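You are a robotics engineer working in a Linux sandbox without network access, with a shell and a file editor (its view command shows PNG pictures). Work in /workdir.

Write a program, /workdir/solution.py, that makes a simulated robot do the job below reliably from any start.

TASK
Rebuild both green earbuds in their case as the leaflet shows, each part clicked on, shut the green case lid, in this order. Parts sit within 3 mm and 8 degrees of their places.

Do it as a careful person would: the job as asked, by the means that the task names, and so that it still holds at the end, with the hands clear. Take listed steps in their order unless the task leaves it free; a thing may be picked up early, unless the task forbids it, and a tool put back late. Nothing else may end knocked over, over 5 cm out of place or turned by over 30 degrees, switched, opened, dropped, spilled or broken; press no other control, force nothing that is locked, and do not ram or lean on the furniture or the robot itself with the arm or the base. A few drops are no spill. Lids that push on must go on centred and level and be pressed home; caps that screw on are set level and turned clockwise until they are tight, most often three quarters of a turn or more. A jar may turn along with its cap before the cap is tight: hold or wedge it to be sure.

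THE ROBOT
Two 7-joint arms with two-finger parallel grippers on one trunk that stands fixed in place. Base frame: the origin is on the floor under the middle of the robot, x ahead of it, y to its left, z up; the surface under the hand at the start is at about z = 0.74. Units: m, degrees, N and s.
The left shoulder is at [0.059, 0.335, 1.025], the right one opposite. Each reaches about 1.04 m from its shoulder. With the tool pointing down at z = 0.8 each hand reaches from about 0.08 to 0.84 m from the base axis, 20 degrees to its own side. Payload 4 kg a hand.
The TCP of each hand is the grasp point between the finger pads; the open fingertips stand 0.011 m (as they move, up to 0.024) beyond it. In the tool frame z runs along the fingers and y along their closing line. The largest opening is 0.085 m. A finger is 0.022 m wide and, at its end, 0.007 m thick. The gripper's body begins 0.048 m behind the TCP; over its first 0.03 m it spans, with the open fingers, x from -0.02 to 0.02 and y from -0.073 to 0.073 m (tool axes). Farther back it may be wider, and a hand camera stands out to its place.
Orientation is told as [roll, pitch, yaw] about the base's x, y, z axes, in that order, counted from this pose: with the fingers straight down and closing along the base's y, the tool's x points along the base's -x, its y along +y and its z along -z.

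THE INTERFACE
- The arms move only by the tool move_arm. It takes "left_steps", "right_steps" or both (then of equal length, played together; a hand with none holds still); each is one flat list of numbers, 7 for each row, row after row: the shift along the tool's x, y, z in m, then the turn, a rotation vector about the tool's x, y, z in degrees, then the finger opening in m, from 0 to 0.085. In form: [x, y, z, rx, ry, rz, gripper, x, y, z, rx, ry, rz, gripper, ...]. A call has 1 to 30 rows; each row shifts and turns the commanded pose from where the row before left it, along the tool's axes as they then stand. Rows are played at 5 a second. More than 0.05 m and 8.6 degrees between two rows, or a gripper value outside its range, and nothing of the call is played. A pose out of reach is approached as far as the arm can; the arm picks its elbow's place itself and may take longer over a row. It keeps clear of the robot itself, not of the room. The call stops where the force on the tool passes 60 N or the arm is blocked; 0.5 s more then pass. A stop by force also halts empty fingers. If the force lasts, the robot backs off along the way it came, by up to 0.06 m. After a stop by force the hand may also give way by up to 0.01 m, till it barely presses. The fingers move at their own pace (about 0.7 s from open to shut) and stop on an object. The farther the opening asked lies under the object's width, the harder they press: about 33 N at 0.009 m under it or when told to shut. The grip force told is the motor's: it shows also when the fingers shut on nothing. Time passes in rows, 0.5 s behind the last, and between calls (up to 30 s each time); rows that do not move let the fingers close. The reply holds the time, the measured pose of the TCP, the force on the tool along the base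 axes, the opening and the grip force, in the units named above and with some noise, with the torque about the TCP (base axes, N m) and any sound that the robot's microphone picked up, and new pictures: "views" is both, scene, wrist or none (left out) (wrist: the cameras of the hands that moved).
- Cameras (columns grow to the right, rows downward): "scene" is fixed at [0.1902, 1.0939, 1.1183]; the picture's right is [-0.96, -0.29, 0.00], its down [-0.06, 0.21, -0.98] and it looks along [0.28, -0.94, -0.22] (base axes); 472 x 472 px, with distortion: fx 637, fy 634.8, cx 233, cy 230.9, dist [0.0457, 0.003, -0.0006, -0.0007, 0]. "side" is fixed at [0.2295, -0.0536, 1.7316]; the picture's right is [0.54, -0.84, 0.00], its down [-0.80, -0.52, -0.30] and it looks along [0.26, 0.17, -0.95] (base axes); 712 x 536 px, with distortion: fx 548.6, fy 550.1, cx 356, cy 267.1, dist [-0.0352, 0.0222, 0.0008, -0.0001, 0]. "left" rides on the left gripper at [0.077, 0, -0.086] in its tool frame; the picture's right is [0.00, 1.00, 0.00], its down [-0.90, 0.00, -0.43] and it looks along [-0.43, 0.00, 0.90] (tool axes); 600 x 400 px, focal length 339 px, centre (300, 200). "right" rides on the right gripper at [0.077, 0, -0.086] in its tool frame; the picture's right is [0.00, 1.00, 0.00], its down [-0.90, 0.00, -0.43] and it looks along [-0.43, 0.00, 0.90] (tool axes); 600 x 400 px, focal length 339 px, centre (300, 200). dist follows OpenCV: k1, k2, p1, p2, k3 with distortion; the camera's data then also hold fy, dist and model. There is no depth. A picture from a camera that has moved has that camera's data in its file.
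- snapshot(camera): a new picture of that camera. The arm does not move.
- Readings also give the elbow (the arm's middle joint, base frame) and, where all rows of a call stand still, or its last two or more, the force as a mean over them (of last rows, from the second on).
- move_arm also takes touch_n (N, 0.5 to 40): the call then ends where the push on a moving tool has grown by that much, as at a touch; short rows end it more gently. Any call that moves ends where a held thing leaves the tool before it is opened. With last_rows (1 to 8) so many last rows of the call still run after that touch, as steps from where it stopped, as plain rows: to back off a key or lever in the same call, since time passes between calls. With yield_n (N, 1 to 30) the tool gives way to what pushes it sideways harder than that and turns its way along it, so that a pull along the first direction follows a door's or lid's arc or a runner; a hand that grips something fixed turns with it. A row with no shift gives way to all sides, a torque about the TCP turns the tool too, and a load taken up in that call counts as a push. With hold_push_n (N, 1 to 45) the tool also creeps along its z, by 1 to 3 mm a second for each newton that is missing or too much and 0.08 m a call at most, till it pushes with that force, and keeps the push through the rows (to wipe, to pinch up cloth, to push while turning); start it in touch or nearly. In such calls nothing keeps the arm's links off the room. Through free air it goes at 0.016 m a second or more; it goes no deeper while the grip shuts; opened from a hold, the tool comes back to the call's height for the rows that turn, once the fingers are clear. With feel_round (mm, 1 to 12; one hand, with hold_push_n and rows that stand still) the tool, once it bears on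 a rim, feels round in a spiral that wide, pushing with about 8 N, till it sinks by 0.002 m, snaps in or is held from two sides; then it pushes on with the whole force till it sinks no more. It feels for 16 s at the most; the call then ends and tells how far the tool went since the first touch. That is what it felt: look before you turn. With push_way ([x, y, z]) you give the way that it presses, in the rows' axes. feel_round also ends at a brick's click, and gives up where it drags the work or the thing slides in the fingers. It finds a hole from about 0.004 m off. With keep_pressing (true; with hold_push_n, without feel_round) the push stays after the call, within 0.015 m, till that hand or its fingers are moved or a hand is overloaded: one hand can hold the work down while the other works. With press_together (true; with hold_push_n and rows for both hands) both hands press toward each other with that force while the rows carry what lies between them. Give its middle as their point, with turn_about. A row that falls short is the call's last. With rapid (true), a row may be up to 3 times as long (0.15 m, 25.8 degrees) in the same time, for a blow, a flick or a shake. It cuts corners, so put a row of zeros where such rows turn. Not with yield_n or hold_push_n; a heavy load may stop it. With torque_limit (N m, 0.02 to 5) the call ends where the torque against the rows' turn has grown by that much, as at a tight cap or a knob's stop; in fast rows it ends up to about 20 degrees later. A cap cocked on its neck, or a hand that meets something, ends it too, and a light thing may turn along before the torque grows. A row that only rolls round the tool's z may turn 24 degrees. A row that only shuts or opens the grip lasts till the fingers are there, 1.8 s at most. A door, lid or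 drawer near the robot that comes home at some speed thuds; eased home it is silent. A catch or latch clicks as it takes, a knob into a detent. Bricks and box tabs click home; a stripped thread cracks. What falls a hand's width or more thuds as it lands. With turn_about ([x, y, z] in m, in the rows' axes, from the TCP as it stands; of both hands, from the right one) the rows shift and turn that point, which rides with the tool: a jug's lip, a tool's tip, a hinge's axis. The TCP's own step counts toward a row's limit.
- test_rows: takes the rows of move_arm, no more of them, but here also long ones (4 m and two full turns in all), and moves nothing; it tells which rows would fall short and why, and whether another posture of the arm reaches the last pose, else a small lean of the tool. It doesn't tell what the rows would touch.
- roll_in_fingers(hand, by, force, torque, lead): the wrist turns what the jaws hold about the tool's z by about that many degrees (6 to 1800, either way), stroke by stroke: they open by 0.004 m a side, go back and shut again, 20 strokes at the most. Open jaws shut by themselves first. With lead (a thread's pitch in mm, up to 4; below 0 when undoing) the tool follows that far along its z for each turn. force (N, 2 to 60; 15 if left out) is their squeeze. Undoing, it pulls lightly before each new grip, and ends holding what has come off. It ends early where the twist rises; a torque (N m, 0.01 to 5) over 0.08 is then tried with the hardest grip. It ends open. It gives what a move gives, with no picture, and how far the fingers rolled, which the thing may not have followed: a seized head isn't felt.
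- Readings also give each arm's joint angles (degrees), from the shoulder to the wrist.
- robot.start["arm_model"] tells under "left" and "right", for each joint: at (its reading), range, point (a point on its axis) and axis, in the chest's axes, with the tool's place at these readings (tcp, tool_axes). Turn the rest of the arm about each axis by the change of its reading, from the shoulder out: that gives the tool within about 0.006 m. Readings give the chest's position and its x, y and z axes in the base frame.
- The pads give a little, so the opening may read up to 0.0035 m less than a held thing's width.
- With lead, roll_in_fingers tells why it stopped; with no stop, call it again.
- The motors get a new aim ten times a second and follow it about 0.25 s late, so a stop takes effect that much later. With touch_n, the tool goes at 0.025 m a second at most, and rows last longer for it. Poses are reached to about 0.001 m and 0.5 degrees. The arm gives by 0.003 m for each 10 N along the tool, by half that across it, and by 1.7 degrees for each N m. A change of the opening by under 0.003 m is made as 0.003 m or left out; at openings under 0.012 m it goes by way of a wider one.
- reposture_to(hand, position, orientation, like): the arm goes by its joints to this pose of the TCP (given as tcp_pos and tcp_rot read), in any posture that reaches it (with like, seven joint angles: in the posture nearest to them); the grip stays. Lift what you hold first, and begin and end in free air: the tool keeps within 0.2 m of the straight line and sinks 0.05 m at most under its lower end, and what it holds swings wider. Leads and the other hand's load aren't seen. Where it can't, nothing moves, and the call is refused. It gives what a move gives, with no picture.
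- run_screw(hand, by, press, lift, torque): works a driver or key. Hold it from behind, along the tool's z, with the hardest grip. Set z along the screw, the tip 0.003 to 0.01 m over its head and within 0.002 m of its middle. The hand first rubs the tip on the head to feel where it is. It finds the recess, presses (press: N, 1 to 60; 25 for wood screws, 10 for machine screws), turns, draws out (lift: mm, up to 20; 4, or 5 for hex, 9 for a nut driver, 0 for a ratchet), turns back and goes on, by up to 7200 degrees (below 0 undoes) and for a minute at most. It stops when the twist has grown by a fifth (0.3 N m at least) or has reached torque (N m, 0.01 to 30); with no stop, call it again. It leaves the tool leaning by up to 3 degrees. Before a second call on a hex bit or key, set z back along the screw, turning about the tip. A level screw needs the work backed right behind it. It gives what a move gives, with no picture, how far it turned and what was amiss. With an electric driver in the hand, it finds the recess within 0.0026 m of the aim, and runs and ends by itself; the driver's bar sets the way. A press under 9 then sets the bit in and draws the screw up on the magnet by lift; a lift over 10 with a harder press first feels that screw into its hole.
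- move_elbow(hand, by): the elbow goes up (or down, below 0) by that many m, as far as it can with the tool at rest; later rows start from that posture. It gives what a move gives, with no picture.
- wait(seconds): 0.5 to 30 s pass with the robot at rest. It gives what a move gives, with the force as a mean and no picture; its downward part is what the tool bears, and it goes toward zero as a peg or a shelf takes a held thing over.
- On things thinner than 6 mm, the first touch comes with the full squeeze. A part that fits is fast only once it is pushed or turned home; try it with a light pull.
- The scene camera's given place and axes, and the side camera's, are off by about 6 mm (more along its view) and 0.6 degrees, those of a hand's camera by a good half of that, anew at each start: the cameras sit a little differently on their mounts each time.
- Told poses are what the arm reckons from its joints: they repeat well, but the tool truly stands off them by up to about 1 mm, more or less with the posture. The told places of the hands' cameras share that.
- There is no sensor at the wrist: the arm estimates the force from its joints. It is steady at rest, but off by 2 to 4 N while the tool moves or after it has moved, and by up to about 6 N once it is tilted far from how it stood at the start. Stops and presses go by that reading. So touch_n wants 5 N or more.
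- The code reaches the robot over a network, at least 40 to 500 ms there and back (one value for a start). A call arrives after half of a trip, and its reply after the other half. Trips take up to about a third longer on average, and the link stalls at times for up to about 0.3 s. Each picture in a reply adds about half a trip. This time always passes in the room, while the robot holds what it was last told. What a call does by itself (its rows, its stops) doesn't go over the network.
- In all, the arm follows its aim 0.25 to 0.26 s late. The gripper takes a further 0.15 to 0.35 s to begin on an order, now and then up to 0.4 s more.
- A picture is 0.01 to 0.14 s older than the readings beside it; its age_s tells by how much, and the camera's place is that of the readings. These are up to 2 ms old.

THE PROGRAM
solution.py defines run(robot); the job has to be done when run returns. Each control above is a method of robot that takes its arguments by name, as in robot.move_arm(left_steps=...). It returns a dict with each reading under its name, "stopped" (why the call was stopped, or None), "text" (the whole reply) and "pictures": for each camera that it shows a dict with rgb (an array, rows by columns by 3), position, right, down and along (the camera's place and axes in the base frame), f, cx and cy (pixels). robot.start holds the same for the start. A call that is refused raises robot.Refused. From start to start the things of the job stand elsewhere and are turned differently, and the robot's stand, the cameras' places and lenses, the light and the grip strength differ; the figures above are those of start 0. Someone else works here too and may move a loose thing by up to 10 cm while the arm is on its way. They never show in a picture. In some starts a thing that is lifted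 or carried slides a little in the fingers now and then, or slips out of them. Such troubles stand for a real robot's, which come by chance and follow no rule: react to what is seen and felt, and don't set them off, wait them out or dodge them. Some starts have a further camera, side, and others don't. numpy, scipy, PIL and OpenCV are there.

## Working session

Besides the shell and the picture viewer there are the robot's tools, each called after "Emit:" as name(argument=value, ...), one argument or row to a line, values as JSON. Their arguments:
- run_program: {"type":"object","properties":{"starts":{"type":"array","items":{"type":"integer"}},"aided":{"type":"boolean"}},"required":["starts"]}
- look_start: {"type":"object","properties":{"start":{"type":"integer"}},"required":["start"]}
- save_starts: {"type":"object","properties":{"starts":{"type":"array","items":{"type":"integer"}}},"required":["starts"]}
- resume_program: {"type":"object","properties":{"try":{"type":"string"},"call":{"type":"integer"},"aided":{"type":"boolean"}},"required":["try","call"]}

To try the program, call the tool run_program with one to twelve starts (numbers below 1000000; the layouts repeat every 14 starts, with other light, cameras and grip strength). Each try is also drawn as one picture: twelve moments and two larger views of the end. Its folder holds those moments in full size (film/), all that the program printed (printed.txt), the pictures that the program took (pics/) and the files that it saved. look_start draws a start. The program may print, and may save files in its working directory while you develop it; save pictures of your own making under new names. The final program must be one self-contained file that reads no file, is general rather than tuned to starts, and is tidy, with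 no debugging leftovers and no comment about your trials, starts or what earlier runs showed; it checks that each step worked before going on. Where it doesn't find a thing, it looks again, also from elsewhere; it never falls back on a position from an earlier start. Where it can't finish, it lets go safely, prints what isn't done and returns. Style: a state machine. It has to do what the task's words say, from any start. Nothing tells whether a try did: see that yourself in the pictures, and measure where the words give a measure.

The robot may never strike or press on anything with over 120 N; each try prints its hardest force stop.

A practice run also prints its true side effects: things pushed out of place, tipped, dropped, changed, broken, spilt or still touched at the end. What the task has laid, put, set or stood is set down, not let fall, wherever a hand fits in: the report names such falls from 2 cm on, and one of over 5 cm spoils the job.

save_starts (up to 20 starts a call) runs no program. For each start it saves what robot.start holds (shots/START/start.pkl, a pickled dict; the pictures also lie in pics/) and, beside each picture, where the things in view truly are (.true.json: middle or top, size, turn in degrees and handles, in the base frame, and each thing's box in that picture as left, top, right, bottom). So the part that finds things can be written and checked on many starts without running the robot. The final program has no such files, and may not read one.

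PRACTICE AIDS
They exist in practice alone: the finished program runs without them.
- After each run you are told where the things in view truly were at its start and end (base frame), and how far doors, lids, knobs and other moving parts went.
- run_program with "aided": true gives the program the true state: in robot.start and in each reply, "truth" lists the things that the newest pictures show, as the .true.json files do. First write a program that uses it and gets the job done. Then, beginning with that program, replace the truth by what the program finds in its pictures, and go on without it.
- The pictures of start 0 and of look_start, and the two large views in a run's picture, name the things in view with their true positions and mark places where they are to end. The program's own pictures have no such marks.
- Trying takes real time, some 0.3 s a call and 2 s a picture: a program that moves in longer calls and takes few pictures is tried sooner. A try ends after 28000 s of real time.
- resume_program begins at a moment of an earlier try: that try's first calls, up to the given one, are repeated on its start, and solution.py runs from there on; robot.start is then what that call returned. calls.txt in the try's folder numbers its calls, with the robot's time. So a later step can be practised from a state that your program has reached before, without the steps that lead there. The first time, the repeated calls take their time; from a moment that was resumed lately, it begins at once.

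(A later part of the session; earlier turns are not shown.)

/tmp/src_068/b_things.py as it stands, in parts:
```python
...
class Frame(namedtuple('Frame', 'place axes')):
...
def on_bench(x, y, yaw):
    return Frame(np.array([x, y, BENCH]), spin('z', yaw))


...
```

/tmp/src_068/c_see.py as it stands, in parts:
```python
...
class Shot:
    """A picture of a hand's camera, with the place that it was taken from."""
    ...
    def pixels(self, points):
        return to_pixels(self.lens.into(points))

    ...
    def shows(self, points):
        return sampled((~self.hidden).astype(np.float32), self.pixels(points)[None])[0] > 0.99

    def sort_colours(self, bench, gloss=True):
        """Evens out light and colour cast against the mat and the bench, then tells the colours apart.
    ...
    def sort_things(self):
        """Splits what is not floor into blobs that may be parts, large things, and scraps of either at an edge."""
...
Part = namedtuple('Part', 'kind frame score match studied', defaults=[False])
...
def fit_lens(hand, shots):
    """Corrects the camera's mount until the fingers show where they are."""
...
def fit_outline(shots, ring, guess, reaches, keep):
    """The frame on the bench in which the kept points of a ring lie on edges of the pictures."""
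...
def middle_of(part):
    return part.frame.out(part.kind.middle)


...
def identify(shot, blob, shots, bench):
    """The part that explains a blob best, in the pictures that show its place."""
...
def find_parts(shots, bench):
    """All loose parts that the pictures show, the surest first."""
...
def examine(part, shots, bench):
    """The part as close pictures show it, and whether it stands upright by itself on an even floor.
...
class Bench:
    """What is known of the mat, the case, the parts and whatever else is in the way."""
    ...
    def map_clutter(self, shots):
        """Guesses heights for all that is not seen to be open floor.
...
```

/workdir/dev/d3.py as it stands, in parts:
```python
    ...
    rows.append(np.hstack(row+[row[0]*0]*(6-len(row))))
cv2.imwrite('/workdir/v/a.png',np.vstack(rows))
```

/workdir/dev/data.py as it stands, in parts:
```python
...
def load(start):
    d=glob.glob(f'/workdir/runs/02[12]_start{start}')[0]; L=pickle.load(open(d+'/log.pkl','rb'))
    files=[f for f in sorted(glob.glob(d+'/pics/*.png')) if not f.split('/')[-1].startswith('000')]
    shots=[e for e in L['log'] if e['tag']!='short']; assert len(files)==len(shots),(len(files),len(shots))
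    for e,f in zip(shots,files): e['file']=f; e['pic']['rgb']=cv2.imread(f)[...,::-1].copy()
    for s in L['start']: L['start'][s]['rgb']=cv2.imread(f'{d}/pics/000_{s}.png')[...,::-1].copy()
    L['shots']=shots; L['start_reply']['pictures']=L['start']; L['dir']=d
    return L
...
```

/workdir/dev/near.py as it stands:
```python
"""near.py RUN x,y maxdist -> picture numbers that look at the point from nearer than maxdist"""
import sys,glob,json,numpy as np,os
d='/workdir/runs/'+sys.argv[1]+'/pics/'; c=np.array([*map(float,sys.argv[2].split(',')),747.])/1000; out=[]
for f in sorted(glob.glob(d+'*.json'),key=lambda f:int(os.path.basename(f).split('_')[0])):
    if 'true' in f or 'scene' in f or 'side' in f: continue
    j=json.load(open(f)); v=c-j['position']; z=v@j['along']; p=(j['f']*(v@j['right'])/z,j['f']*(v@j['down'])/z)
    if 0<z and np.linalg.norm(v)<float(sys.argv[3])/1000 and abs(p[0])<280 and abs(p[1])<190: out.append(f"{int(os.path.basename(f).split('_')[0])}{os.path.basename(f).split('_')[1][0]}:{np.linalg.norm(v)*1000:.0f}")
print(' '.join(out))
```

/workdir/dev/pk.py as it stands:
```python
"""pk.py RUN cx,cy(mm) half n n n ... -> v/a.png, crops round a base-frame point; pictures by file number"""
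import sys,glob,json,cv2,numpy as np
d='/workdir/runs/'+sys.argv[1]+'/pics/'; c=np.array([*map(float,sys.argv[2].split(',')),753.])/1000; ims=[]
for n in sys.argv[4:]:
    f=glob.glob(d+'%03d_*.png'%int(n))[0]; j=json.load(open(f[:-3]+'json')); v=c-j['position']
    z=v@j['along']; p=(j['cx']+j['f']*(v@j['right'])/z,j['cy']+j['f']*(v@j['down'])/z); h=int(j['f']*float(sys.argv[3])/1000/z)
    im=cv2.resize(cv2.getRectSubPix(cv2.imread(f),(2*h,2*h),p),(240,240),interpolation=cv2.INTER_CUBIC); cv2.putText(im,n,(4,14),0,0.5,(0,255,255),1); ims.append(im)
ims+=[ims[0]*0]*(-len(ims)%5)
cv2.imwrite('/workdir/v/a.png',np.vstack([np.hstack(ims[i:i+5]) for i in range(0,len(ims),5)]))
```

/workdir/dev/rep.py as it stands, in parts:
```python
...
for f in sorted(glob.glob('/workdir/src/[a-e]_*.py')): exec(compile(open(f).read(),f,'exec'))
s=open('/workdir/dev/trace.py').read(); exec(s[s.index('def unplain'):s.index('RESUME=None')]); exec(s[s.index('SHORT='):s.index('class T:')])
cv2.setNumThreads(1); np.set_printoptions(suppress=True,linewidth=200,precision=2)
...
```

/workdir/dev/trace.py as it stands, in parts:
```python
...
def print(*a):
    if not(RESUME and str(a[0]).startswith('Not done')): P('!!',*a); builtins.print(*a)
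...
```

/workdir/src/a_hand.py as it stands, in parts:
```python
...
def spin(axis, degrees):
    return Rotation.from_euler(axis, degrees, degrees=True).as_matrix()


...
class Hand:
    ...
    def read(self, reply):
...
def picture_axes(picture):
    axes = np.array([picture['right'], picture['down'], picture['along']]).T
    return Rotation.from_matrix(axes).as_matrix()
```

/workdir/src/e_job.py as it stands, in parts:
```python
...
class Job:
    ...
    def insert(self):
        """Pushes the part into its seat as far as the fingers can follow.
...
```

```bash
cd /workdir && cat > dev/replay.py <<'EOF'
"""Offline replay of a final-build run's pictures."""
import sys,glob,json,os,numpy as np,cv2,types
sys.path.insert(0,'/workdir')
S=types.ModuleType('S'); exec(compile(''.join(open(f).read() for f in sorted(glob.glob('/workdir/src/[a-e]_*.py'))),'S','exec'),S.__dict__)
np.set_printoptions(suppress=True,linewidth=200,precision=1)
class Run:
    def __init__(s,name):
        s.d='/workdir/runs/'+name+'/pics/'
        s.files={}
        for f in glob.glob(s.d+'*.png'):
            n,side=os.path.basename(f)[:-4].split('_')[:2]
            if side in('left','right'): s.files[(int(n),side)]=f
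        s.order=sorted(s.files); s.hands={}
        for side in('left','right'):
            h=types.SimpleNamespace(side=side,sign=1 if side=='left' else -1); p=s.pic((0,side)); h.shoulder=S.SHOULDER*[1,h.sign,1]
            a=np.radians(25.7); h.told_lens_axes=np.array([[0,1,0],[-np.cos(a),0,-np.sin(a)],[-np.sin(a),0,np.cos(a)]]).T
            h.lens_axes=h.told_lens_axes; h.told=np.array([77.,0,-86]); h.lens_place=h.told-[0,0,S.TIP]; s.hands[side]=h
    def key(s,n): return n if isinstance(n,tuple) else next(k for k in s.order if k[0]==n)
    def pic(s,k):
        f=s.files[s.key(k)]; j=json.load(open(f[:-3]+'json')); j['rgb']=cv2.imread(f)[...,::-1].copy(); return j
    def shot(s,n,opening=85.):
        k=s.key(n); h=s.hands[k[1]]; p=s.pic(k); axes=S.picture_axes(p)@h.told_lens_axes.T
        h.tcp=1000*np.array(p['position'])-axes@h.told; h.opening=opening; sh=S.Shot(h,p); sh.n=k[0]; return sh
    def calibrate(s,ns,guess):
        h=s.hands[s.key(ns[0])[1]]
        m,share=S.fit_lens(h,[s.shot(n,o) for n,o in zip(ns[:3],(22,50,85))]); h.lens_place,h.lens_axes=m
        mat,sh=S.fit_outline([s.shot(n) for n in ns[3:]],S.MAT_RING,S.on_bench(*guess),(9,6,4,2,2),True); print('cal',share,sh,mat.place,mat.yaw); return S.Bench(mat)
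def pt(p): return f'{p.kind.name} {S.middle_of(p)} y{p.frame.yaw:.0f} t{p.frame.tilt:.0f} s{p.score:.1f} m{p.match:.2f}'
EOF
cat > /tmp/t.py <<'EOF'
import sys; sys.path.insert(0,'/workdir/dev'); from replay import *
r=Run('069_start210'); print([k[0] for k in r.order[:16]])
b=r.calibrate([11,14,18,20,23,25],(593,30,0))
for ns in ([584,587,591],[1394,1397,1400],[1510,1513,1517],[2013,2016,2019]):
    shots=[r.shot(n).sort_colours(b) for n in ns]
    part=S.Part(S.BOARD,S.Frame(np.array([542.,151,744]),S.spin('z',90)),1,1)
    p,up=S.examine(part,shots,b); print(ns,pt(p),up)
rows=[]
for ns in ([584,587,591],[1510,1513,1517]):
  for n in ns:
    sh=r.shot(n).sort_colours(b); c=sh.pixels(np.array([542.,151,746])).astype(int); w=np.s_[c[1]-20:c[1]+20,c[0]-35:c[0]+35]
    ims=[np.clip(sh.even[w],0,255).astype(np.uint8)[...,::-1]]+[np.repeat(sh.cores[k][w][...,None],3,2).astype(np.uint8)*255 for k in(S.BLUE,S.LIGHT,S.GREY)]
    rows.append(np.hstack([cv2.resize(i,None,fx=4,fy=4,interpolation=cv2.INTER_NEAREST) for i in ims]))
    if n in(1510,1513): print(sh.even[c[1]-8:c[1]+9,c[0]+5].round().astype(int).tolist())
cv2.imwrite('/workdir/v/a.png',np.vstack(rows))
EOF
timeout 200 python3 /tmp/t.py
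```

```text
[0, 0, 1, 2, 6, 11, 14, 18, 20, 23, 25, 33, 37, 40, 43, 45]
cal 0.9819819819819819 0.4444444444444444 [591.4  29.5 740. ] -0.046469577789819784
[584, 587, 591] stem board [540.6 151.1 746.9] y-93 t118 s11.1 m0.30 False
[1394, 1397, 1400] stem board [540.5 151.3 747.1] y-93 t117 s12.4 m0.33 False
[1510, 1513, 1517] stem board [541.5 149.3 745.1] y90 t0 s30.8 m0.38 True
[2013, 2016, 2019] stem board [541.7 149.2 745.1] y91 t0 s32.7 m0.41 True
[[117, 102, 124], [106, 110, 139], [100, 109, 137], [105, 113, 136], [144, 149, 167], [140, 144, 159], [123, 127, 142], [118, 122, 139], [109, 113, 128], [103, 109, 124], [102, 109, 128], [96, 103, 125], [99, 106, 132], [108, 110, 140], [123, 106, 129], [134, 85, 93], [155, 79, 69]]
[[96, 86, 105], [87, 91, 116], [84, 90, 115], [81, 86, 110], [78, 83, 103], [79, 83, 99], [76, 80, 94], [71, 74, 89], [70, 73, 83], [71, 74, 83], [68, 72, 82], [72, 75, 90], [80, 84, 109], [87, 89, 117], [103, 84, 107], [123, 73, 82], [141, 68, 60]]
```

View /workdir/v/a.png

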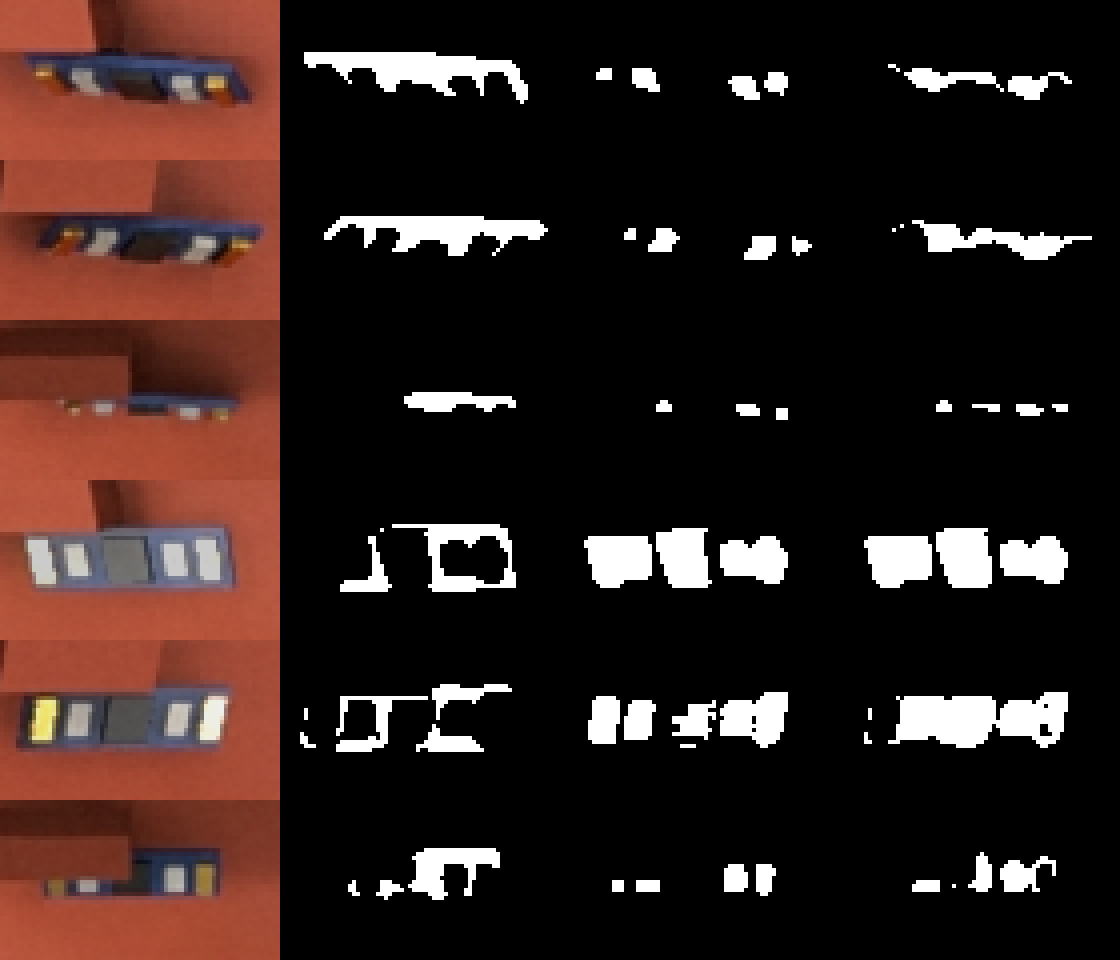

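```bash
cd /workdir && python3 - <<'EOF'
import glob,json,os,numpy as np
d='/workdir/runs/069_start209/pics/'
fs=sorted([f for f in glob.glob(d+'*.json') if 'true' not in f and 'scene' not in f and 'side' not in f],key=lambda f:int(os.path.basename(f).split('_')[0]))
print(len(fs))
out=[]
for f in fs:
    n=int(os.path.basename(f).split('_')[0])
    j=json.load(open(f)); p=np.array(j['position']); a=np.array(j['along']); dn=np.array(j['down']); r=np.array(j['right'])
    A=np.array([[0,1,0],[-.9008,0,-.4343],[-.4343,0,.9008]]).T; ax=np.c_[r,dn,a]@A.T; tip=p*1000-ax@[77,0,-86-24.6]
    yaw=np.degrees(np.arctan2(-ax[0,1],ax[1,1])); pit=np.degrees(np.arctan2(ax[2,0],-ax[2,2]))
    if tip[2]<790 and n<1150: out.append(f"{n}{os.path.basename(f).split('_')[1][0]}({tip[0]:.0f},{tip[1]:.0f},{tip[2]-740:.0f} y{yaw:.0f} p{pit:.0f})")
print(' '.join(out))
EOF
sed -n 75,311p src/d_plan.py
```

```text
377
91l(603,3,40 y0 p0) 104l(499,-60,37 y-0 p0) 108l(497,-179,39 y-0 p0) 111l(431,-119,27 y-0 p0) 123l(433,-108,18 y105 p0) 153l(616,142,45 y-0 p0) 156l(614,25,44 y-0 p0) 160l(549,85,32 y-0 p0) 168l(567,80,22 y8 p0) 182l(532,-30,38 y0 p0) 200l(603,3,41 y0 p0) 244r(616,-3,43 y0 p0) 247r(548,55,32 y-0 p1) 251r(642,56,43 y-45 p0) 258r(552,67,21 y105 p0) 275l(603,3,40 y0 p0) 320r(617,-3,45 y-0 p0) 323r(549,56,32 y-0 p0) 327r(641,56,43 y-45 p1) 334r(554,74,22 y-98 p0) 348l(602,2,40 y-0 p0) 392r(616,-2,45 y0 p0) 395r(549,56,32 y-0 p0) 399r(641,56,43 y-45 p0) 406r(553,74,26 y-98 p22) 435r(617,21,48 y0 p1) 438r(550,80,38 y0 p0) 441r(620,19,48 y-90 p0) 448r(569,79,21 y0 p0) 460r(531,-111,38 y-0 p0) 480l(602,4,40 y0 p0) 524r(615,-1,43 y-0 p0) 527r(550,58,32 y-0 p0) 531r(641,58,43 y-45 p0) 537r(549,76,25 y-60 p22) 551l(603,3,40 y-0 p0) 595r(615,-1,43 y-0 p0) 598r(549,58,32 y0 p0) 602r(642,59,43 y-45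 p0) 645l(602,2,41 y-0 p0) 689r(616,-0,45 y-0 p0) 692r(549,59,32 y-0 p0) 696r(642,59,43 y-45 p0) 721l(602,3,39 y-0 p0) 764r(616,-2,43 y-0 p0) 767r(549,58,32 y-0 p0) 771r(643,59,43 y-45 p0) 791l(603,3,39 y-0 p0) 834r(616,-1,44 y0 p0) 837r(550,59,32 y0 p0) 841r(642,59,43 y-45 p0) 881r(549,80,44 y0 p0) 890r(552,71,22 y-180 p0) 904l(602,2,40 y-0 p0) 947r(623,13,45 y-0 p0) 950r(555,71,32 y-0 p0) 954r(648,72,43 y-45 p0) 960r(542,72,24 y-8 p12) 984r(615,21,47 y-0 p0) 987r(548,81,36 y-0 p0) 991r(618,21,47 y-90 p0) 998r(566,79,21 y1 p1) 1011r(533,-111,39 y-0 p0) 1016r(602,-56,40 y-0 p0) 1055l(602,3,40 y0 p0) 1098r(614,116,44 y-0 p0) 1101r(613,-3,43 y-0 p0) 1104r(547,56,32 y-0 p0) 1111r(551,75,31 y-90 p48) 1138r(551,80,46 y-0 p1) 1147r(558,77,21 y-15 p0)

def lens_over(hand, place, relief=None):
    """A pose that brings the camera to this place, leaning no more than the arm's reach asks."""
    for pitch in (0, -10, -20, -30):
        pose = pose_at(place - attitude(0, pitch) @ hand.lens_place, 0, pitch)
        if hand.reaches(pose) and (relief is None or is_clear(relief, hand_points(WIDE_OPEN), pose)):
            return pose
    return None


def look_poses(hand, part, relief):
    """Poses from which the camera sees a part, the best first, each with its line of sight."""
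    point, cloud, options = middle_of(part), hand_points(WIDE_OPEN), []
    spots = part.frame.out(part.kind.middle + np.outer([-0.45, 0, 0.45], [part.kind.size[0], 0, 0]))
    for yaw, pitch, distance, pixel in product(hand.sign * np.array([0, 45, 90, 135, 180, 270]), (0, -12, -25),
                                               (158, 205, 265), ((155, 85), (445, 85), (300, 240))):
        axes = attitude(yaw, pitch)
        sight = axes @ hand.lens_axes @ unit(np.append(pixel - CENTRE, FOCUS))
        pose = pose_at(point - distance * sight - axes @ hand.lens_place, yaw, pitch)
        if hand.reaches(pose) and is_clear(relief, cloud, pose):
            rays = spots[:, None] - np.arange(1.0, 110)[:, None] * sight
            blocked = (relief.under(rays, 0) > rays[..., 2] + 1).any(1).mean()
            slant = np.degrees(np.arccos(-sight[2]))
            if blocked < 0.7:
                cost = distance / 50 + abs(yaw) / 50 - pitch / 12 + max(0, slant - 35) / 6 + 5 * blocked
                options.append((cost, pose, sight))
    return [option[1:] for option in sorted(options, key=lambda option: option[0])]


def can_see(hand, part, relief):
    """Whether this hand's camera can look at the part from two sides."""
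    sights = [sight for _, sight in look_poses(hand, part, relief)]
    return any(sights[0] @ sight < 0.9 for sight in sights)


def grip_point(kind):
    """Where in the tool's frame a part's origin is when it is held by its recipe."""
    return np.array([PAD_HALF if kind.recipe.pitch else 0.0, 0.0, kind.recipe.lift])


def seat_of(kind, well, case):
    return Frame(case.out([kind.seat[0], well, kind.seat[1]]), case.axes)


def lies_at(part, seat, reach, turn):
    """Whether a part lies about level, within this reach and turn of the seat."""
    kind, offset = part.kind, seat.seeing(part.frame)
    return (np.all(np.abs(offset.place) < reach) and offset.tilt < turn + 4
            and (kind.round or abs(wrap(offset.yaw, kind.symmetry)) < turn))


def seating_pose(kind, well, case, held=None):
    """The pose at which the hand holds a part in its seat."""
    offset = attitude(case.yaw, kind.recipe.pitch) @ (grip_point(kind) if held is None else held)
    return pose_at(seat_of(kind, well, case).place - offset, case.yaw, kind.recipe.pitch)


def serves_case(hand, kind, case):
    return all(hand.reaches(shifted(seating_pose(kind, well, case), [4, 0, 30])) for well in WELLS)


def recipe_grips(hand, part, relief):
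    """The grips with which an upright part can go straight into its seat, the best first."""
    kind, recipe, floor = part.kind, part.kind.recipe, part.frame.place[2]
    yaws = np.arange(0, 360, 15.0) if kind.round else part.frame.yaw + np.arange(0, 360, kind.symmetry)
    options = []
    for yaw, narrowing in product(hand.own_yaw(yaws), (0, 2.5)):
        opening = max(recipe.opening - narrowing, 12)
        pose = pose_at(part.frame.place - attitude(yaw, recipe.pitch) @ grip_point(kind), yaw, recipe.pitch)
        pads = tool_at(shifted(pose, -recipe.lift * UP)).out(pad_points(recipe.squeeze + 2, opening))
        allowed = np.maximum(pads[:, 2] - 0.7, floor + 0.1)
        room = [margin for margin in (1, 2, 4) if np.all(relief.under(pads, margin) < allowed)]
        if room and hand.reaches(pose) and is_clear(relief, hand_points(opening, False), pose, CLOSE_BERTH):
            level = Frame(part.frame.place, spin('z', yaw))
            grip = Grip(hand, pose, opening, recipe.squeeze, floor, recipe.lift, tool_at(pose).seeing(level))
            options.append((abs(yaw) / 90 + narrowing / 2 - len(room), grip))
    return [grip for _, grip in sorted(options, key=lambda option: option[0])]


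def holds_on(part):
    """Ways to close the fingers on a part: their heading, the points between them, and how far they will turn it."""
    kind, lean = part.kind, part.frame.axes[:, 2]
    all_round = np.arange(0, 360, 7.5 if kind is BODY else 15.0)
    if kind.round:
        along_lean = np.degrees(np.arctan2(lean[1], lean[0])) + np.array([0, 180])
        return [(yaw, kind.handle, 0) for yaw in (along_lean if 12 < part.frame.tilt < 168 else all_round)]
    holds = [(part.frame.yaw + turn + twist, kind.handle, twist)
             for turn in (0, 180) for twist in (0, -15, 15, -30, 30)]
    if kind is BODY:
        return holds + [(yaw, ~kind.handle, 0) for yaw in all_round]
    return holds + [(part.frame.yaw + turn, kind.handle, 0) for turn in (90, 270)]


def flanks_of(points, yaw):
    """Where the two pads meet these points; a short flank counts only with its middle."""
    across, ahead = attitude(yaw)[:, 1], attitude(yaw)[:, 0]
    flanks = [points[side * points @ across > (side * points @ across).max() - 0.5] for side in (-1, 1)]
    return [flank - (np.ptp(flank @ ahead) < 10) * np.outer((flank - flank.mean(0)) @ ahead, ahead) for flank in flanks]


def best_release(part, pose):
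    """The lean at which to set a part down that was taken at this pose, and how far it is from ideal."""
    kind, held, options = part.kind, tool_at(pose).seeing(part.frame), []
    for pitch in PITCHES:
        frame = Frame(np.zeros(3), attitude(0, pitch)).carrying(held)
        drop = frame.out(kind.hull)[:, 2].min() + PAD_HALF * abs(np.sin(np.radians(pitch)))
        footing = np.ptp(kind.hull[:, :2] @ unit(frame.axes[2, :2] + 1e-6))
        toppling = np.degrees(np.arctan2(footing, kind.size[2]))
        flaw = np.interp(frame.tilt, (0, toppling - 25, toppling - 5, toppling + 5, 180), (0, 0.3, 1.2, 6, 8))
        if toppling < 70:
            flaw = min(flaw, 3 + 0.1 * abs(frame.tilt - kind.rolls[1]))
        options.append((flaw + np.interp(drop, (1, 9, 18, 21), (0, 1.8, 2.8, 9)) + 0.006 * abs(pitch), pitch))
    return min(options)


def moving_grips(hand, part, relief):
    """Grips for taking a part, however it lies, to an open spot: (worth, grip, lean for setting it down)."""
    return [option for yaw, handle, twist in holds_on(part)
            for option in grips_along(hand, part, relief, hand.own_yaw(yaw), handle, twist)]


def grips_along(hand, part, relief, yaw, handle, twist):
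    """Slides the pads along one heading at every lean, each time as low as they can go, and rates their hold."""
    kind, across = part.kind, attitude(yaw)[:, 1]
    floor = relief.under(part.frame.out(kind.hull), 0).min()
    relief = relief.plus(part.frame.out(kind.points[~handle])) if kind is BODY else relief
    span = np.ptp(part.frame.out(kind.points[handle]) @ across)
    axes = spin('z', twist) @ part.frame.axes
    part = part._replace(frame=Frame(part.frame.place, axes))
    flanks = flanks_of(part.frame.out(kind.points[handle]), yaw)
    near, far = (flank.mean(0) for flank in flanks)
    width = np.ptp(kind.points[handle], axis=0)[np.argmax(np.abs(across @ axes))]
    squeeze = width - (4.5 if kind is EAR_TIP else 3.2 if width > 8 else 1.3)
    handicap = 0.03 * abs(twist) + 3 * max(0, abs(far - near)[2] / width - 0.3)
    places = (near + far) / 2 * [1, 1, 0] + np.outer(np.arange(-21, 21.1, 1.5), attitude(yaw)[:, 0])
    for pitch, (slack, margin, price) in product(PITCHES, ((8, 2, 0.0), (7, 1, 0.5), (4.5, 1, 1.1))):
        if kind is BOARD and pitch == 0 or twist and abs(pitch) > 25:
            continue
        axes, opening = attitude(yaw, pitch), span + slack
        pads = places[:, None] + pad_points(width, opening) @ axes.T
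        under, lift = relief.under(pads, margin), min(kind.recipe.lift, 1.3 if pitch else np.inf)
        least = floor + lift - pads[0, :, 2].min()
        heights = np.maximum((under + 0.7 * (under > floor + 0.1) - pads[..., 2]).max(1), least)
        tips = places + heights[:, None] * UP
        in_tool = [(flank - tips[:, None]) @ axes for flank in flanks]
        inside = [np.minimum(-flank[..., 2], PAD_HALF - np.abs(flank[..., 0])) for flank in in_tool]
        depth = np.minimum(*[side.max(1) for side in inside])
        cover = np.minimum(*[(side > 0).mean(1) for side in inside])
        worths = np.minimum(depth, 3) + cover - price - handicap - (0.006 + 0.012 * (width < 8)) * abs(pitch)
        fitting = np.flatnonzero(depth > 0.8)
        fitting = fitting[keeps_off(relief, tips[fitting, None] + hand_points(opening, False) @ axes.T, CLOSE_BERTH)]
        for i in fitting[np.argsort(-worths[fitting])][:12:2]:
            pose = pose_at(tips[i], yaw, pitch)
            if hand.reaches(pose):
                flaw, release = best_release(part, pose)
                touches = floor if heights[i] < least + 0.05 else None
                grip = Grip(hand, pose, opening, squeeze, touches, lift, tool_at(pose).seeing(part.frame))
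                yield worths[i] - flaw, grip, release


def sweeps(hand, part, relief, case):
    """Strokes in which the shut fingers bear on the part alone and draw it outward, the best first."""
    hull = part.frame.out(part.kind.hull)
    top = hull[hull[:, 2] > hull[:, 2].max() - 0.7].mean(0)
    x, y, _ = case.into(middle_of(part))
    way = case.axes @ ([0, 13 * np.sign(y), 0] if abs(y) > 18 else [15 * np.sign(x - HINGE[0]), 0, 0])
    yaws, options = hand.own_yaw(case.yaw + np.arange(0, 360, 90)), []
    for yaw, along, across in product(yaws, (-8, -4, 0, 4, 8), (-4.5, -2, 0, 2, 4.5)):
        start = pose_at(top + attitude(yaw) @ [along, across, 0], yaw)
        pads = tool_at(start).out(pad_points(0, 0))
        crowding = (relief.under(pads, 1) - pads[:, 2]).max()
        if crowding < 0.5 and hand.reaches(start) and is_clear(relief, hand_points(0, False), start, CLOSE_BERTH):
            options.append((max(crowding, -2) + 0.05 * np.hypot(along, 2 * across) + abs(yaw) / 200, start))
    return [(start, shifted(start, way)) for _, start in sorted(options, key=lambda option: option[0])]


def open_spots(hands, kind, bench, relief):
    """Places with an even floor all round them, from which a hand can put a part into the case, the handiest first."""
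    heights = relief.plus(bench.mat.out(PRINTS[0] + UP)).widened[0]
    takers = [hand for hand in hands if serves_case(hand, kind, bench.case)]
    room, spots = max(23.5, kind.size[0] / 2 + 6), []
    for floor in (MAT_TOP, BENCH):
        clearing = cv2.distanceTransform((np.abs(heights - floor) < 0.1).astype(np.uint8), cv2.DIST_L2, 5)
        for x, y in product(range(-180, 1, 10), range(-160, 161, 10)):
            spot = bench.case.out([x, y, floor - BENCH])
            radius = clearing[relief.cells(spot)]
            if radius > room and any(hand.is_near(spot) for hand in takers):
                cost = np.hypot(x - GATE[0], y) / 100 + 1.2 * (floor == BENCH) - min(radius, 36) / 25
                spots.append((cost, spot))
    return [spot for _, spot in sorted(spots, key=lambda spot: spot[0])]


def showing_pose(hand, kind, held, bench, relief):
    """A pose near the case in which both ends of the held part show against the bare mat, if there is one."""
    marked = relief.plus(bench.mat.out(PRINTS[0] + UP))
    spots = product(range(-110, -39, 5), range(-150, 151, 10))
    for x, y in sorted(spots, key=lambda spot: np.hypot(spot[0] - GATE[0], spot[1])):
        pose = pose_at(bench.case.out([x, y, CARRY]), bench.case.yaw, kind.recipe.pitch)
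        lens = tool_at(pose).carrying(Frame(hand.lens_place, hand.lens_axes))
        rays = end_lines(kind, tool_at(pose).carrying(held), lens)[:, len(END_REACH) // 4::5] - lens.place
        behind = lens.place + rays * (MAT_TOP - lens.place[2]) / rays[..., 2:]
        bare = np.all(marked.under(behind, 4) == MAT_TOP) and np.all(marked.under(behind, 0) == MAT_TOP)
        if bare and hand.reaches(pose) and is_clear(relief, hand_points(20), pose):
            return pose
    return None


def release_poses(grip, kind, pitch, spots, relief):
    """Poses that set a held part down on one of the spots, handy for taking it again, the best first."""
    hand, cloud, options, apart = grip.hand, hand_points(34, False), [], []
    for spot in spots:
        if len(apart) < 8 and hand.is_near(spot) and all(np.linalg.norm(spot - other) > 25 for other in apart):
            apart.append(spot)
    for (rank, spot), yaw in product(enumerate(apart), hand.own_yaw(np.arange(0, 360, 30.0))):
        frame = Frame(np.zeros(3), attitude(yaw, pitch)).carrying(grip.held)
        lowest_point = min(frame.out(kind.hull)[:, 2].min(), -PAD_HALF * abs(np.sin(np.radians(pitch))))
        pose = pose_at(spot - [*frame.out(kind.middle)[:2], lowest_point], yaw, pitch)
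        heading = 0 if kind.round else wrap(frame.yaw, kind.symmetry)
        if hand.reaches(pose) and is_clear(relief, cloud, pose, CLOSE_BERTH):
            options.append((rank / 3 + abs(heading) / 60 + abs(yaw) / 400, pose))
    return [pose for _, pose in sorted(options, key=lambda option: option[0])]


def lid_poses(hand, case):
    """Poses that bring the edge of the shut fingertips behind the open lid, and then follow it down.

    They begin with as much of a lean as the arm's reach asks, and end upright.
    """
    def pushing(angle, gap, pitch):
        edge = case.out(spin('y', angle) @ [-48, 0, LID_DEPTH + gap] + HINGE)
        return pose_at(edge - PAD_HALF * attitude(case.yaw, pitch)[:, 0], case.yaw, pitch)

    for lean in (0, -8, -16, -24, -32):
        poses = [pushing(LID_OPEN, 17, lean)] + [pushing(angle, 1, lean * angle / LID_OPEN) for angle in LID_ANGLES]
        if all(hand.reaches(at_least(pose, OVER_LID)) for pose in poses):
            return poses
    raise Setback('the lid is out of reach')
```

```bash
cd /workdir && python3 dev/near.py 069_start209 567,84 420 | cut -c1-400; python3 dev/pk.py 069_start209 567,82 35 22 91 153 156 160 168 200 244 247 251 435 438 984 987 1098
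```

```text
0l:375 1l:375 6l:383 11l:231 15l:231 19l:231 21l:252 24l:356 46r:391 49r:281 77l:345 81l:277 91l:170 95l:254 104l:248 153l:162 156l:162 160l:166 168l:147 182l:214 200l:170 203l:255 212l:346 215l:276 244r:173 247r:168 251r:151 258r:155 275l:170 278l:254 286l:346 290l:276 320r:173 323r:168 327r:151 334r:142 348l:171 351l:254 359l:346 362l:277 392r:175 395r:168 399r:150 406r:152 435r:167 438r:170 441Traceback (most recent call last):
  File "/workdir/dev/pk.py", line 5, in <module>
    f=glob.glob(d+'%03d_*.png'%int(n))[0]; j=json.load(open(f[:-3]+'json')); v=c-j['position']
      ~~~~~~~~~~~~~~~~~~~~~~~~~~~~~~~~^^^
IndexError: list index out of range
```

View /workdir/v/a.png

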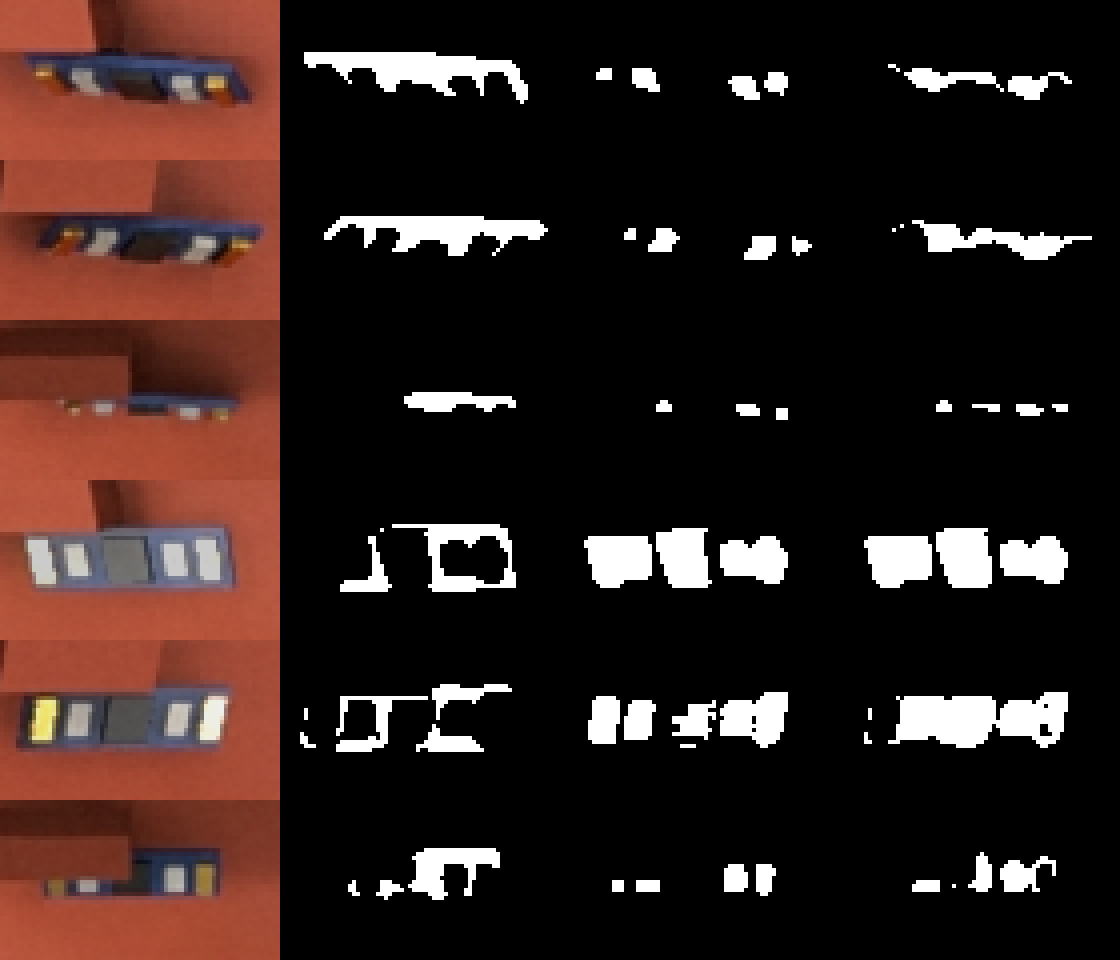

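```bash
cd /workdir && python3 dev/pk.py 069_start209 567,82 35 77 81 91 153 156 160 168 200 244 247 251 435 438 984 1098
```

```text
(no output)
```

View /workdir/v/a.png

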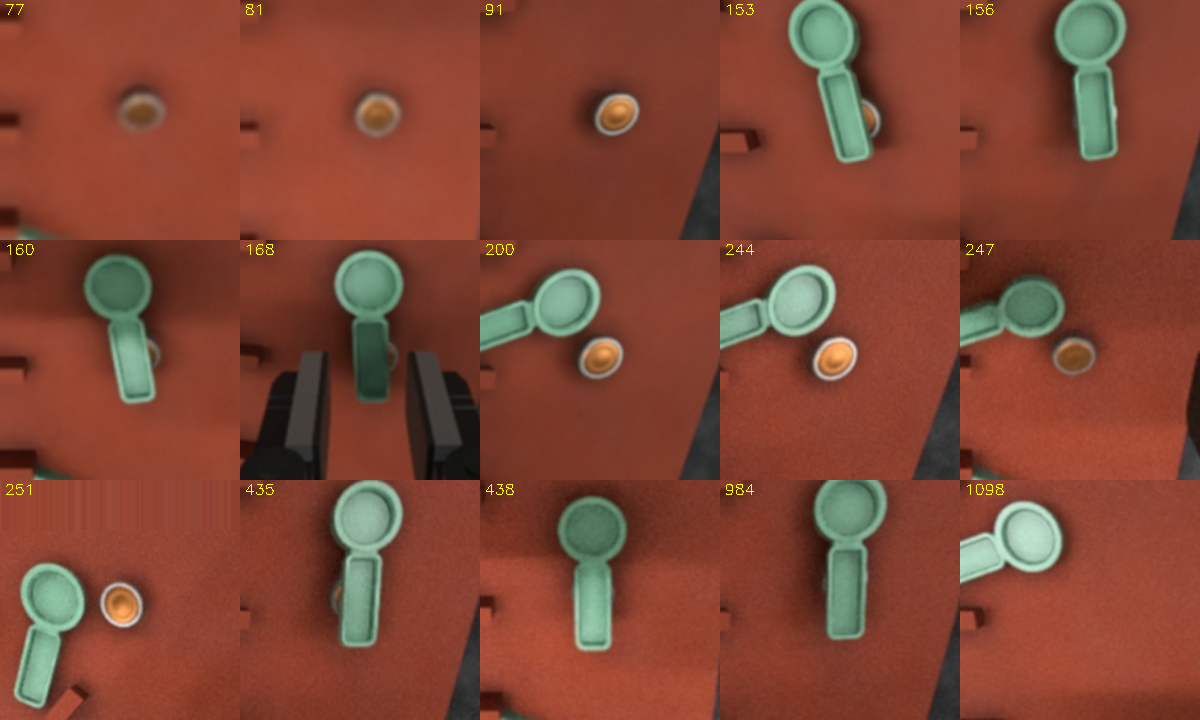

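```bash
cd /workdir && cat > /tmp/t.py <<'EOF'
import sys; sys.path.insert(0,'/workdir/dev'); from replay import *
r=Run('069_start209'); print([f'{k[0]}{k[1][0]}' for k in r.order[:32]]); print([f'{k[0]}{k[1][0]}' for k in r.order if 195<k[0]<260])
ks=[k[0] for k in r.order]
b=r.calibrate(ks[5:11],(593,-70,0)); b2=r.calibrate(ks[11:17],(593,-70,0))
P=np.array([567.,84,747])
rows=[]
for ns in ([k for k in ks[17:] if k<88],[k for k in ks if 207<k<243]):
    shots=[r.shot(n).sort_colours(b) for n in ns]; b.map_clutter(shots)
    parts=S.find_parts(shots,b); print(ns,len(parts)); print('; '.join(f'{p.kind.name[-6:]}{S.middle_of(p)[:2].round()}{p.match:.1f}' for p in parts))
    for sh in shots:
        if sh.shows(P[None])[0]:
            c=sh.pixels(P).astype(int); w=np.s_[max(c[1]-14,0):c[1]+14,max(c[0]-14,0):c[0]+14]
            bl=[x for x in sh.sort_things()[0] if x[w].any()]
            print(sh.n,np.linalg.norm(sh.lens.place-P).round(),sh.things[w].sum(),[x.sum() for x in bl],[(pt(q) if (q:=S.identify(sh,x,shots,b)) else None) for x in bl], sh.even[c[1],c[0]-8:c[0]+2].round().astype(int).tolist())
            ims=[np.clip(sh.even[w],0,255).astype(np.uint8)[...,::-1]]+[np.repeat(m[w][...,None],3,2).astype(np.uint8)*255 for m in(sh.things,sh.cores[S.GOLD],sh.cores[S.PALE],sh.cores[S.LIGHT],sh.cores[S.GREY])]
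            rows.append(np.hstack([cv2.resize(i,(140,140),interpolation=cv2.INTER_NEAREST) for i in ims]))
cv2.imwrite('/workdir/v/a.png',np.vstack(rows))
EOF
timeout 300 python3 /tmp/t.py
```

```text
['0l', '0r', '1l', '2r', '6l', '11l', '15l', '19l', '21l', '24l', '26l', '34r', '37r', '41r', '44r', '46r', '49r', '52r', '56r', '60r', '63r', '67r', '71r', '77l', '81l', '85l', '91l', '95l', '98l', '104l', '108l', '111l']
['200l', '203l', '206l', '212l', '215l', '218l', '224r', '227r', '231r', '234r', '237r', '240r', '244r', '247r', '251r', '258r']
cal 0.9144144144144144 0.7460674157303371 [591.1 -70.6 740. ] 0.07213827370304114
cal 0.9324324324324325 0.6314606741573033 [591.2 -71.2 740. ] -0.046462622367279806
[52, 56, 60, 63, 67, 71, 77, 81, 85] 14
d body[ 438. -123.]1.0; d body[676. -37.]1.0; ar tip[503. 151.]0.9; em lid[ 618. -208.]0.9; dome[664. 153.]0.9; attery[534. -34.]0.9; em lid[623.  54.]0.9; ar tip[ 555. -116.]0.8; attery[ 537. -234.]0.8; dome[535.  17.]0.8; peaker[ 743. -116.]0.7; peaker[317. -21.]0.5;  board[610.  -8.]0.3;  board[ 567. -179.]0.2
52 432.0 35 [np.int64(37)] ['speaker [723.6 170.2 750.1] y-161 t90 s-0.0 m0.00'] [[108, 49, 37], [94, 48, 38], [98, 64, 58], [131, 105, 100], [166, 143, 136], [178, 149, 138], [158, 122, 104], [138, 93, 66], [134, 83, 50], [137, 84, 47]]
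77 344.0 28 [np.int64(34)] ['speaker [564.6  83.  747.2] y-0 t0 s-0.1 m-0.00'] [[145, 68, 52], [142, 79, 64], [145, 96, 81], [146, 104, 87], [141, 98, 72], [135, 86, 53], [133, 81, 43], [135, 81, 42], [135, 81, 41], [132, 79, 40]]
81 276.0 108 [np.int64(109)] ['speaker [564.6  83.  747.2] y-0 t0 s-0.1 m-0.00'] [[126, 72, 58], [144, 103, 87], [172, 132, 111], [182, 134, 103], [171, 112, 71], [162, 98, 51], [169, 102, 52], [178, 111, 59], [176, 109, 57], [169, 102, 53]]
[212, 215, 218, 224, 227, 231, 234, 237, 240] 13
d body[676. -36.]1.0; d body[556.  54.]0.9; dome[664. 153.]0.9; attery[534. -33.]0.9; ar tip[ 555. -116.]0.9; em lid[ 618. -208.]0.9; ar tip[503. 151.]0.9; em lid[624.  54.]0.9; attery[ 537. -234.]0.8; dome[536.  17.]0.8; peaker[ 743. -116.]0.6;  board[610.  -8.]0.3;  board[ 566. -177.]0.2
212 345.0 118 [np.int64(607), np.int64(49)] ['earbud body [555.9  54.5 746.8] y-69 t0 s339.1 m0.90', 'speaker [565.2  78.6 747.2] y-0 t0 s4.2 m0.07'] [[160, 116, 88], [155, 106, 70], [147, 93, 53], [142, 87, 46], [140, 84, 45], [137, 82, 45], [132, 82, 47], [132, 87, 56], [139, 99, 74], [146, 107, 89]]
215 276.0 129 [np.int64(964), np.int64(101)] ['earbud body [555.9  54.5 746.8] y-69 t0 s339.1 m0.90', 'speaker [565.2  78.6 747.2] y-0 t0 s4.2 m0.07'] [[176, 105, 52], [186, 115, 60], [191, 118, 65], [185, 113, 60], [176, 107, 55], [169, 102, 53], [162, 97, 50], [162, 99, 56], [169, 114, 78], [178, 133, 107]]
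224 432.0 173 [np.int64(717)] ['earbud body [555.9  54.5 746.8] y-69 t0 s339.1 m0.90'] [[168, 143, 131], [149, 115, 96], [132, 88, 61], [126, 77, 45], [130, 79, 42], [132, 80, 42], [131, 78, 42], [131, 78, 44], [128, 78, 48], [127, 80, 54]]
```

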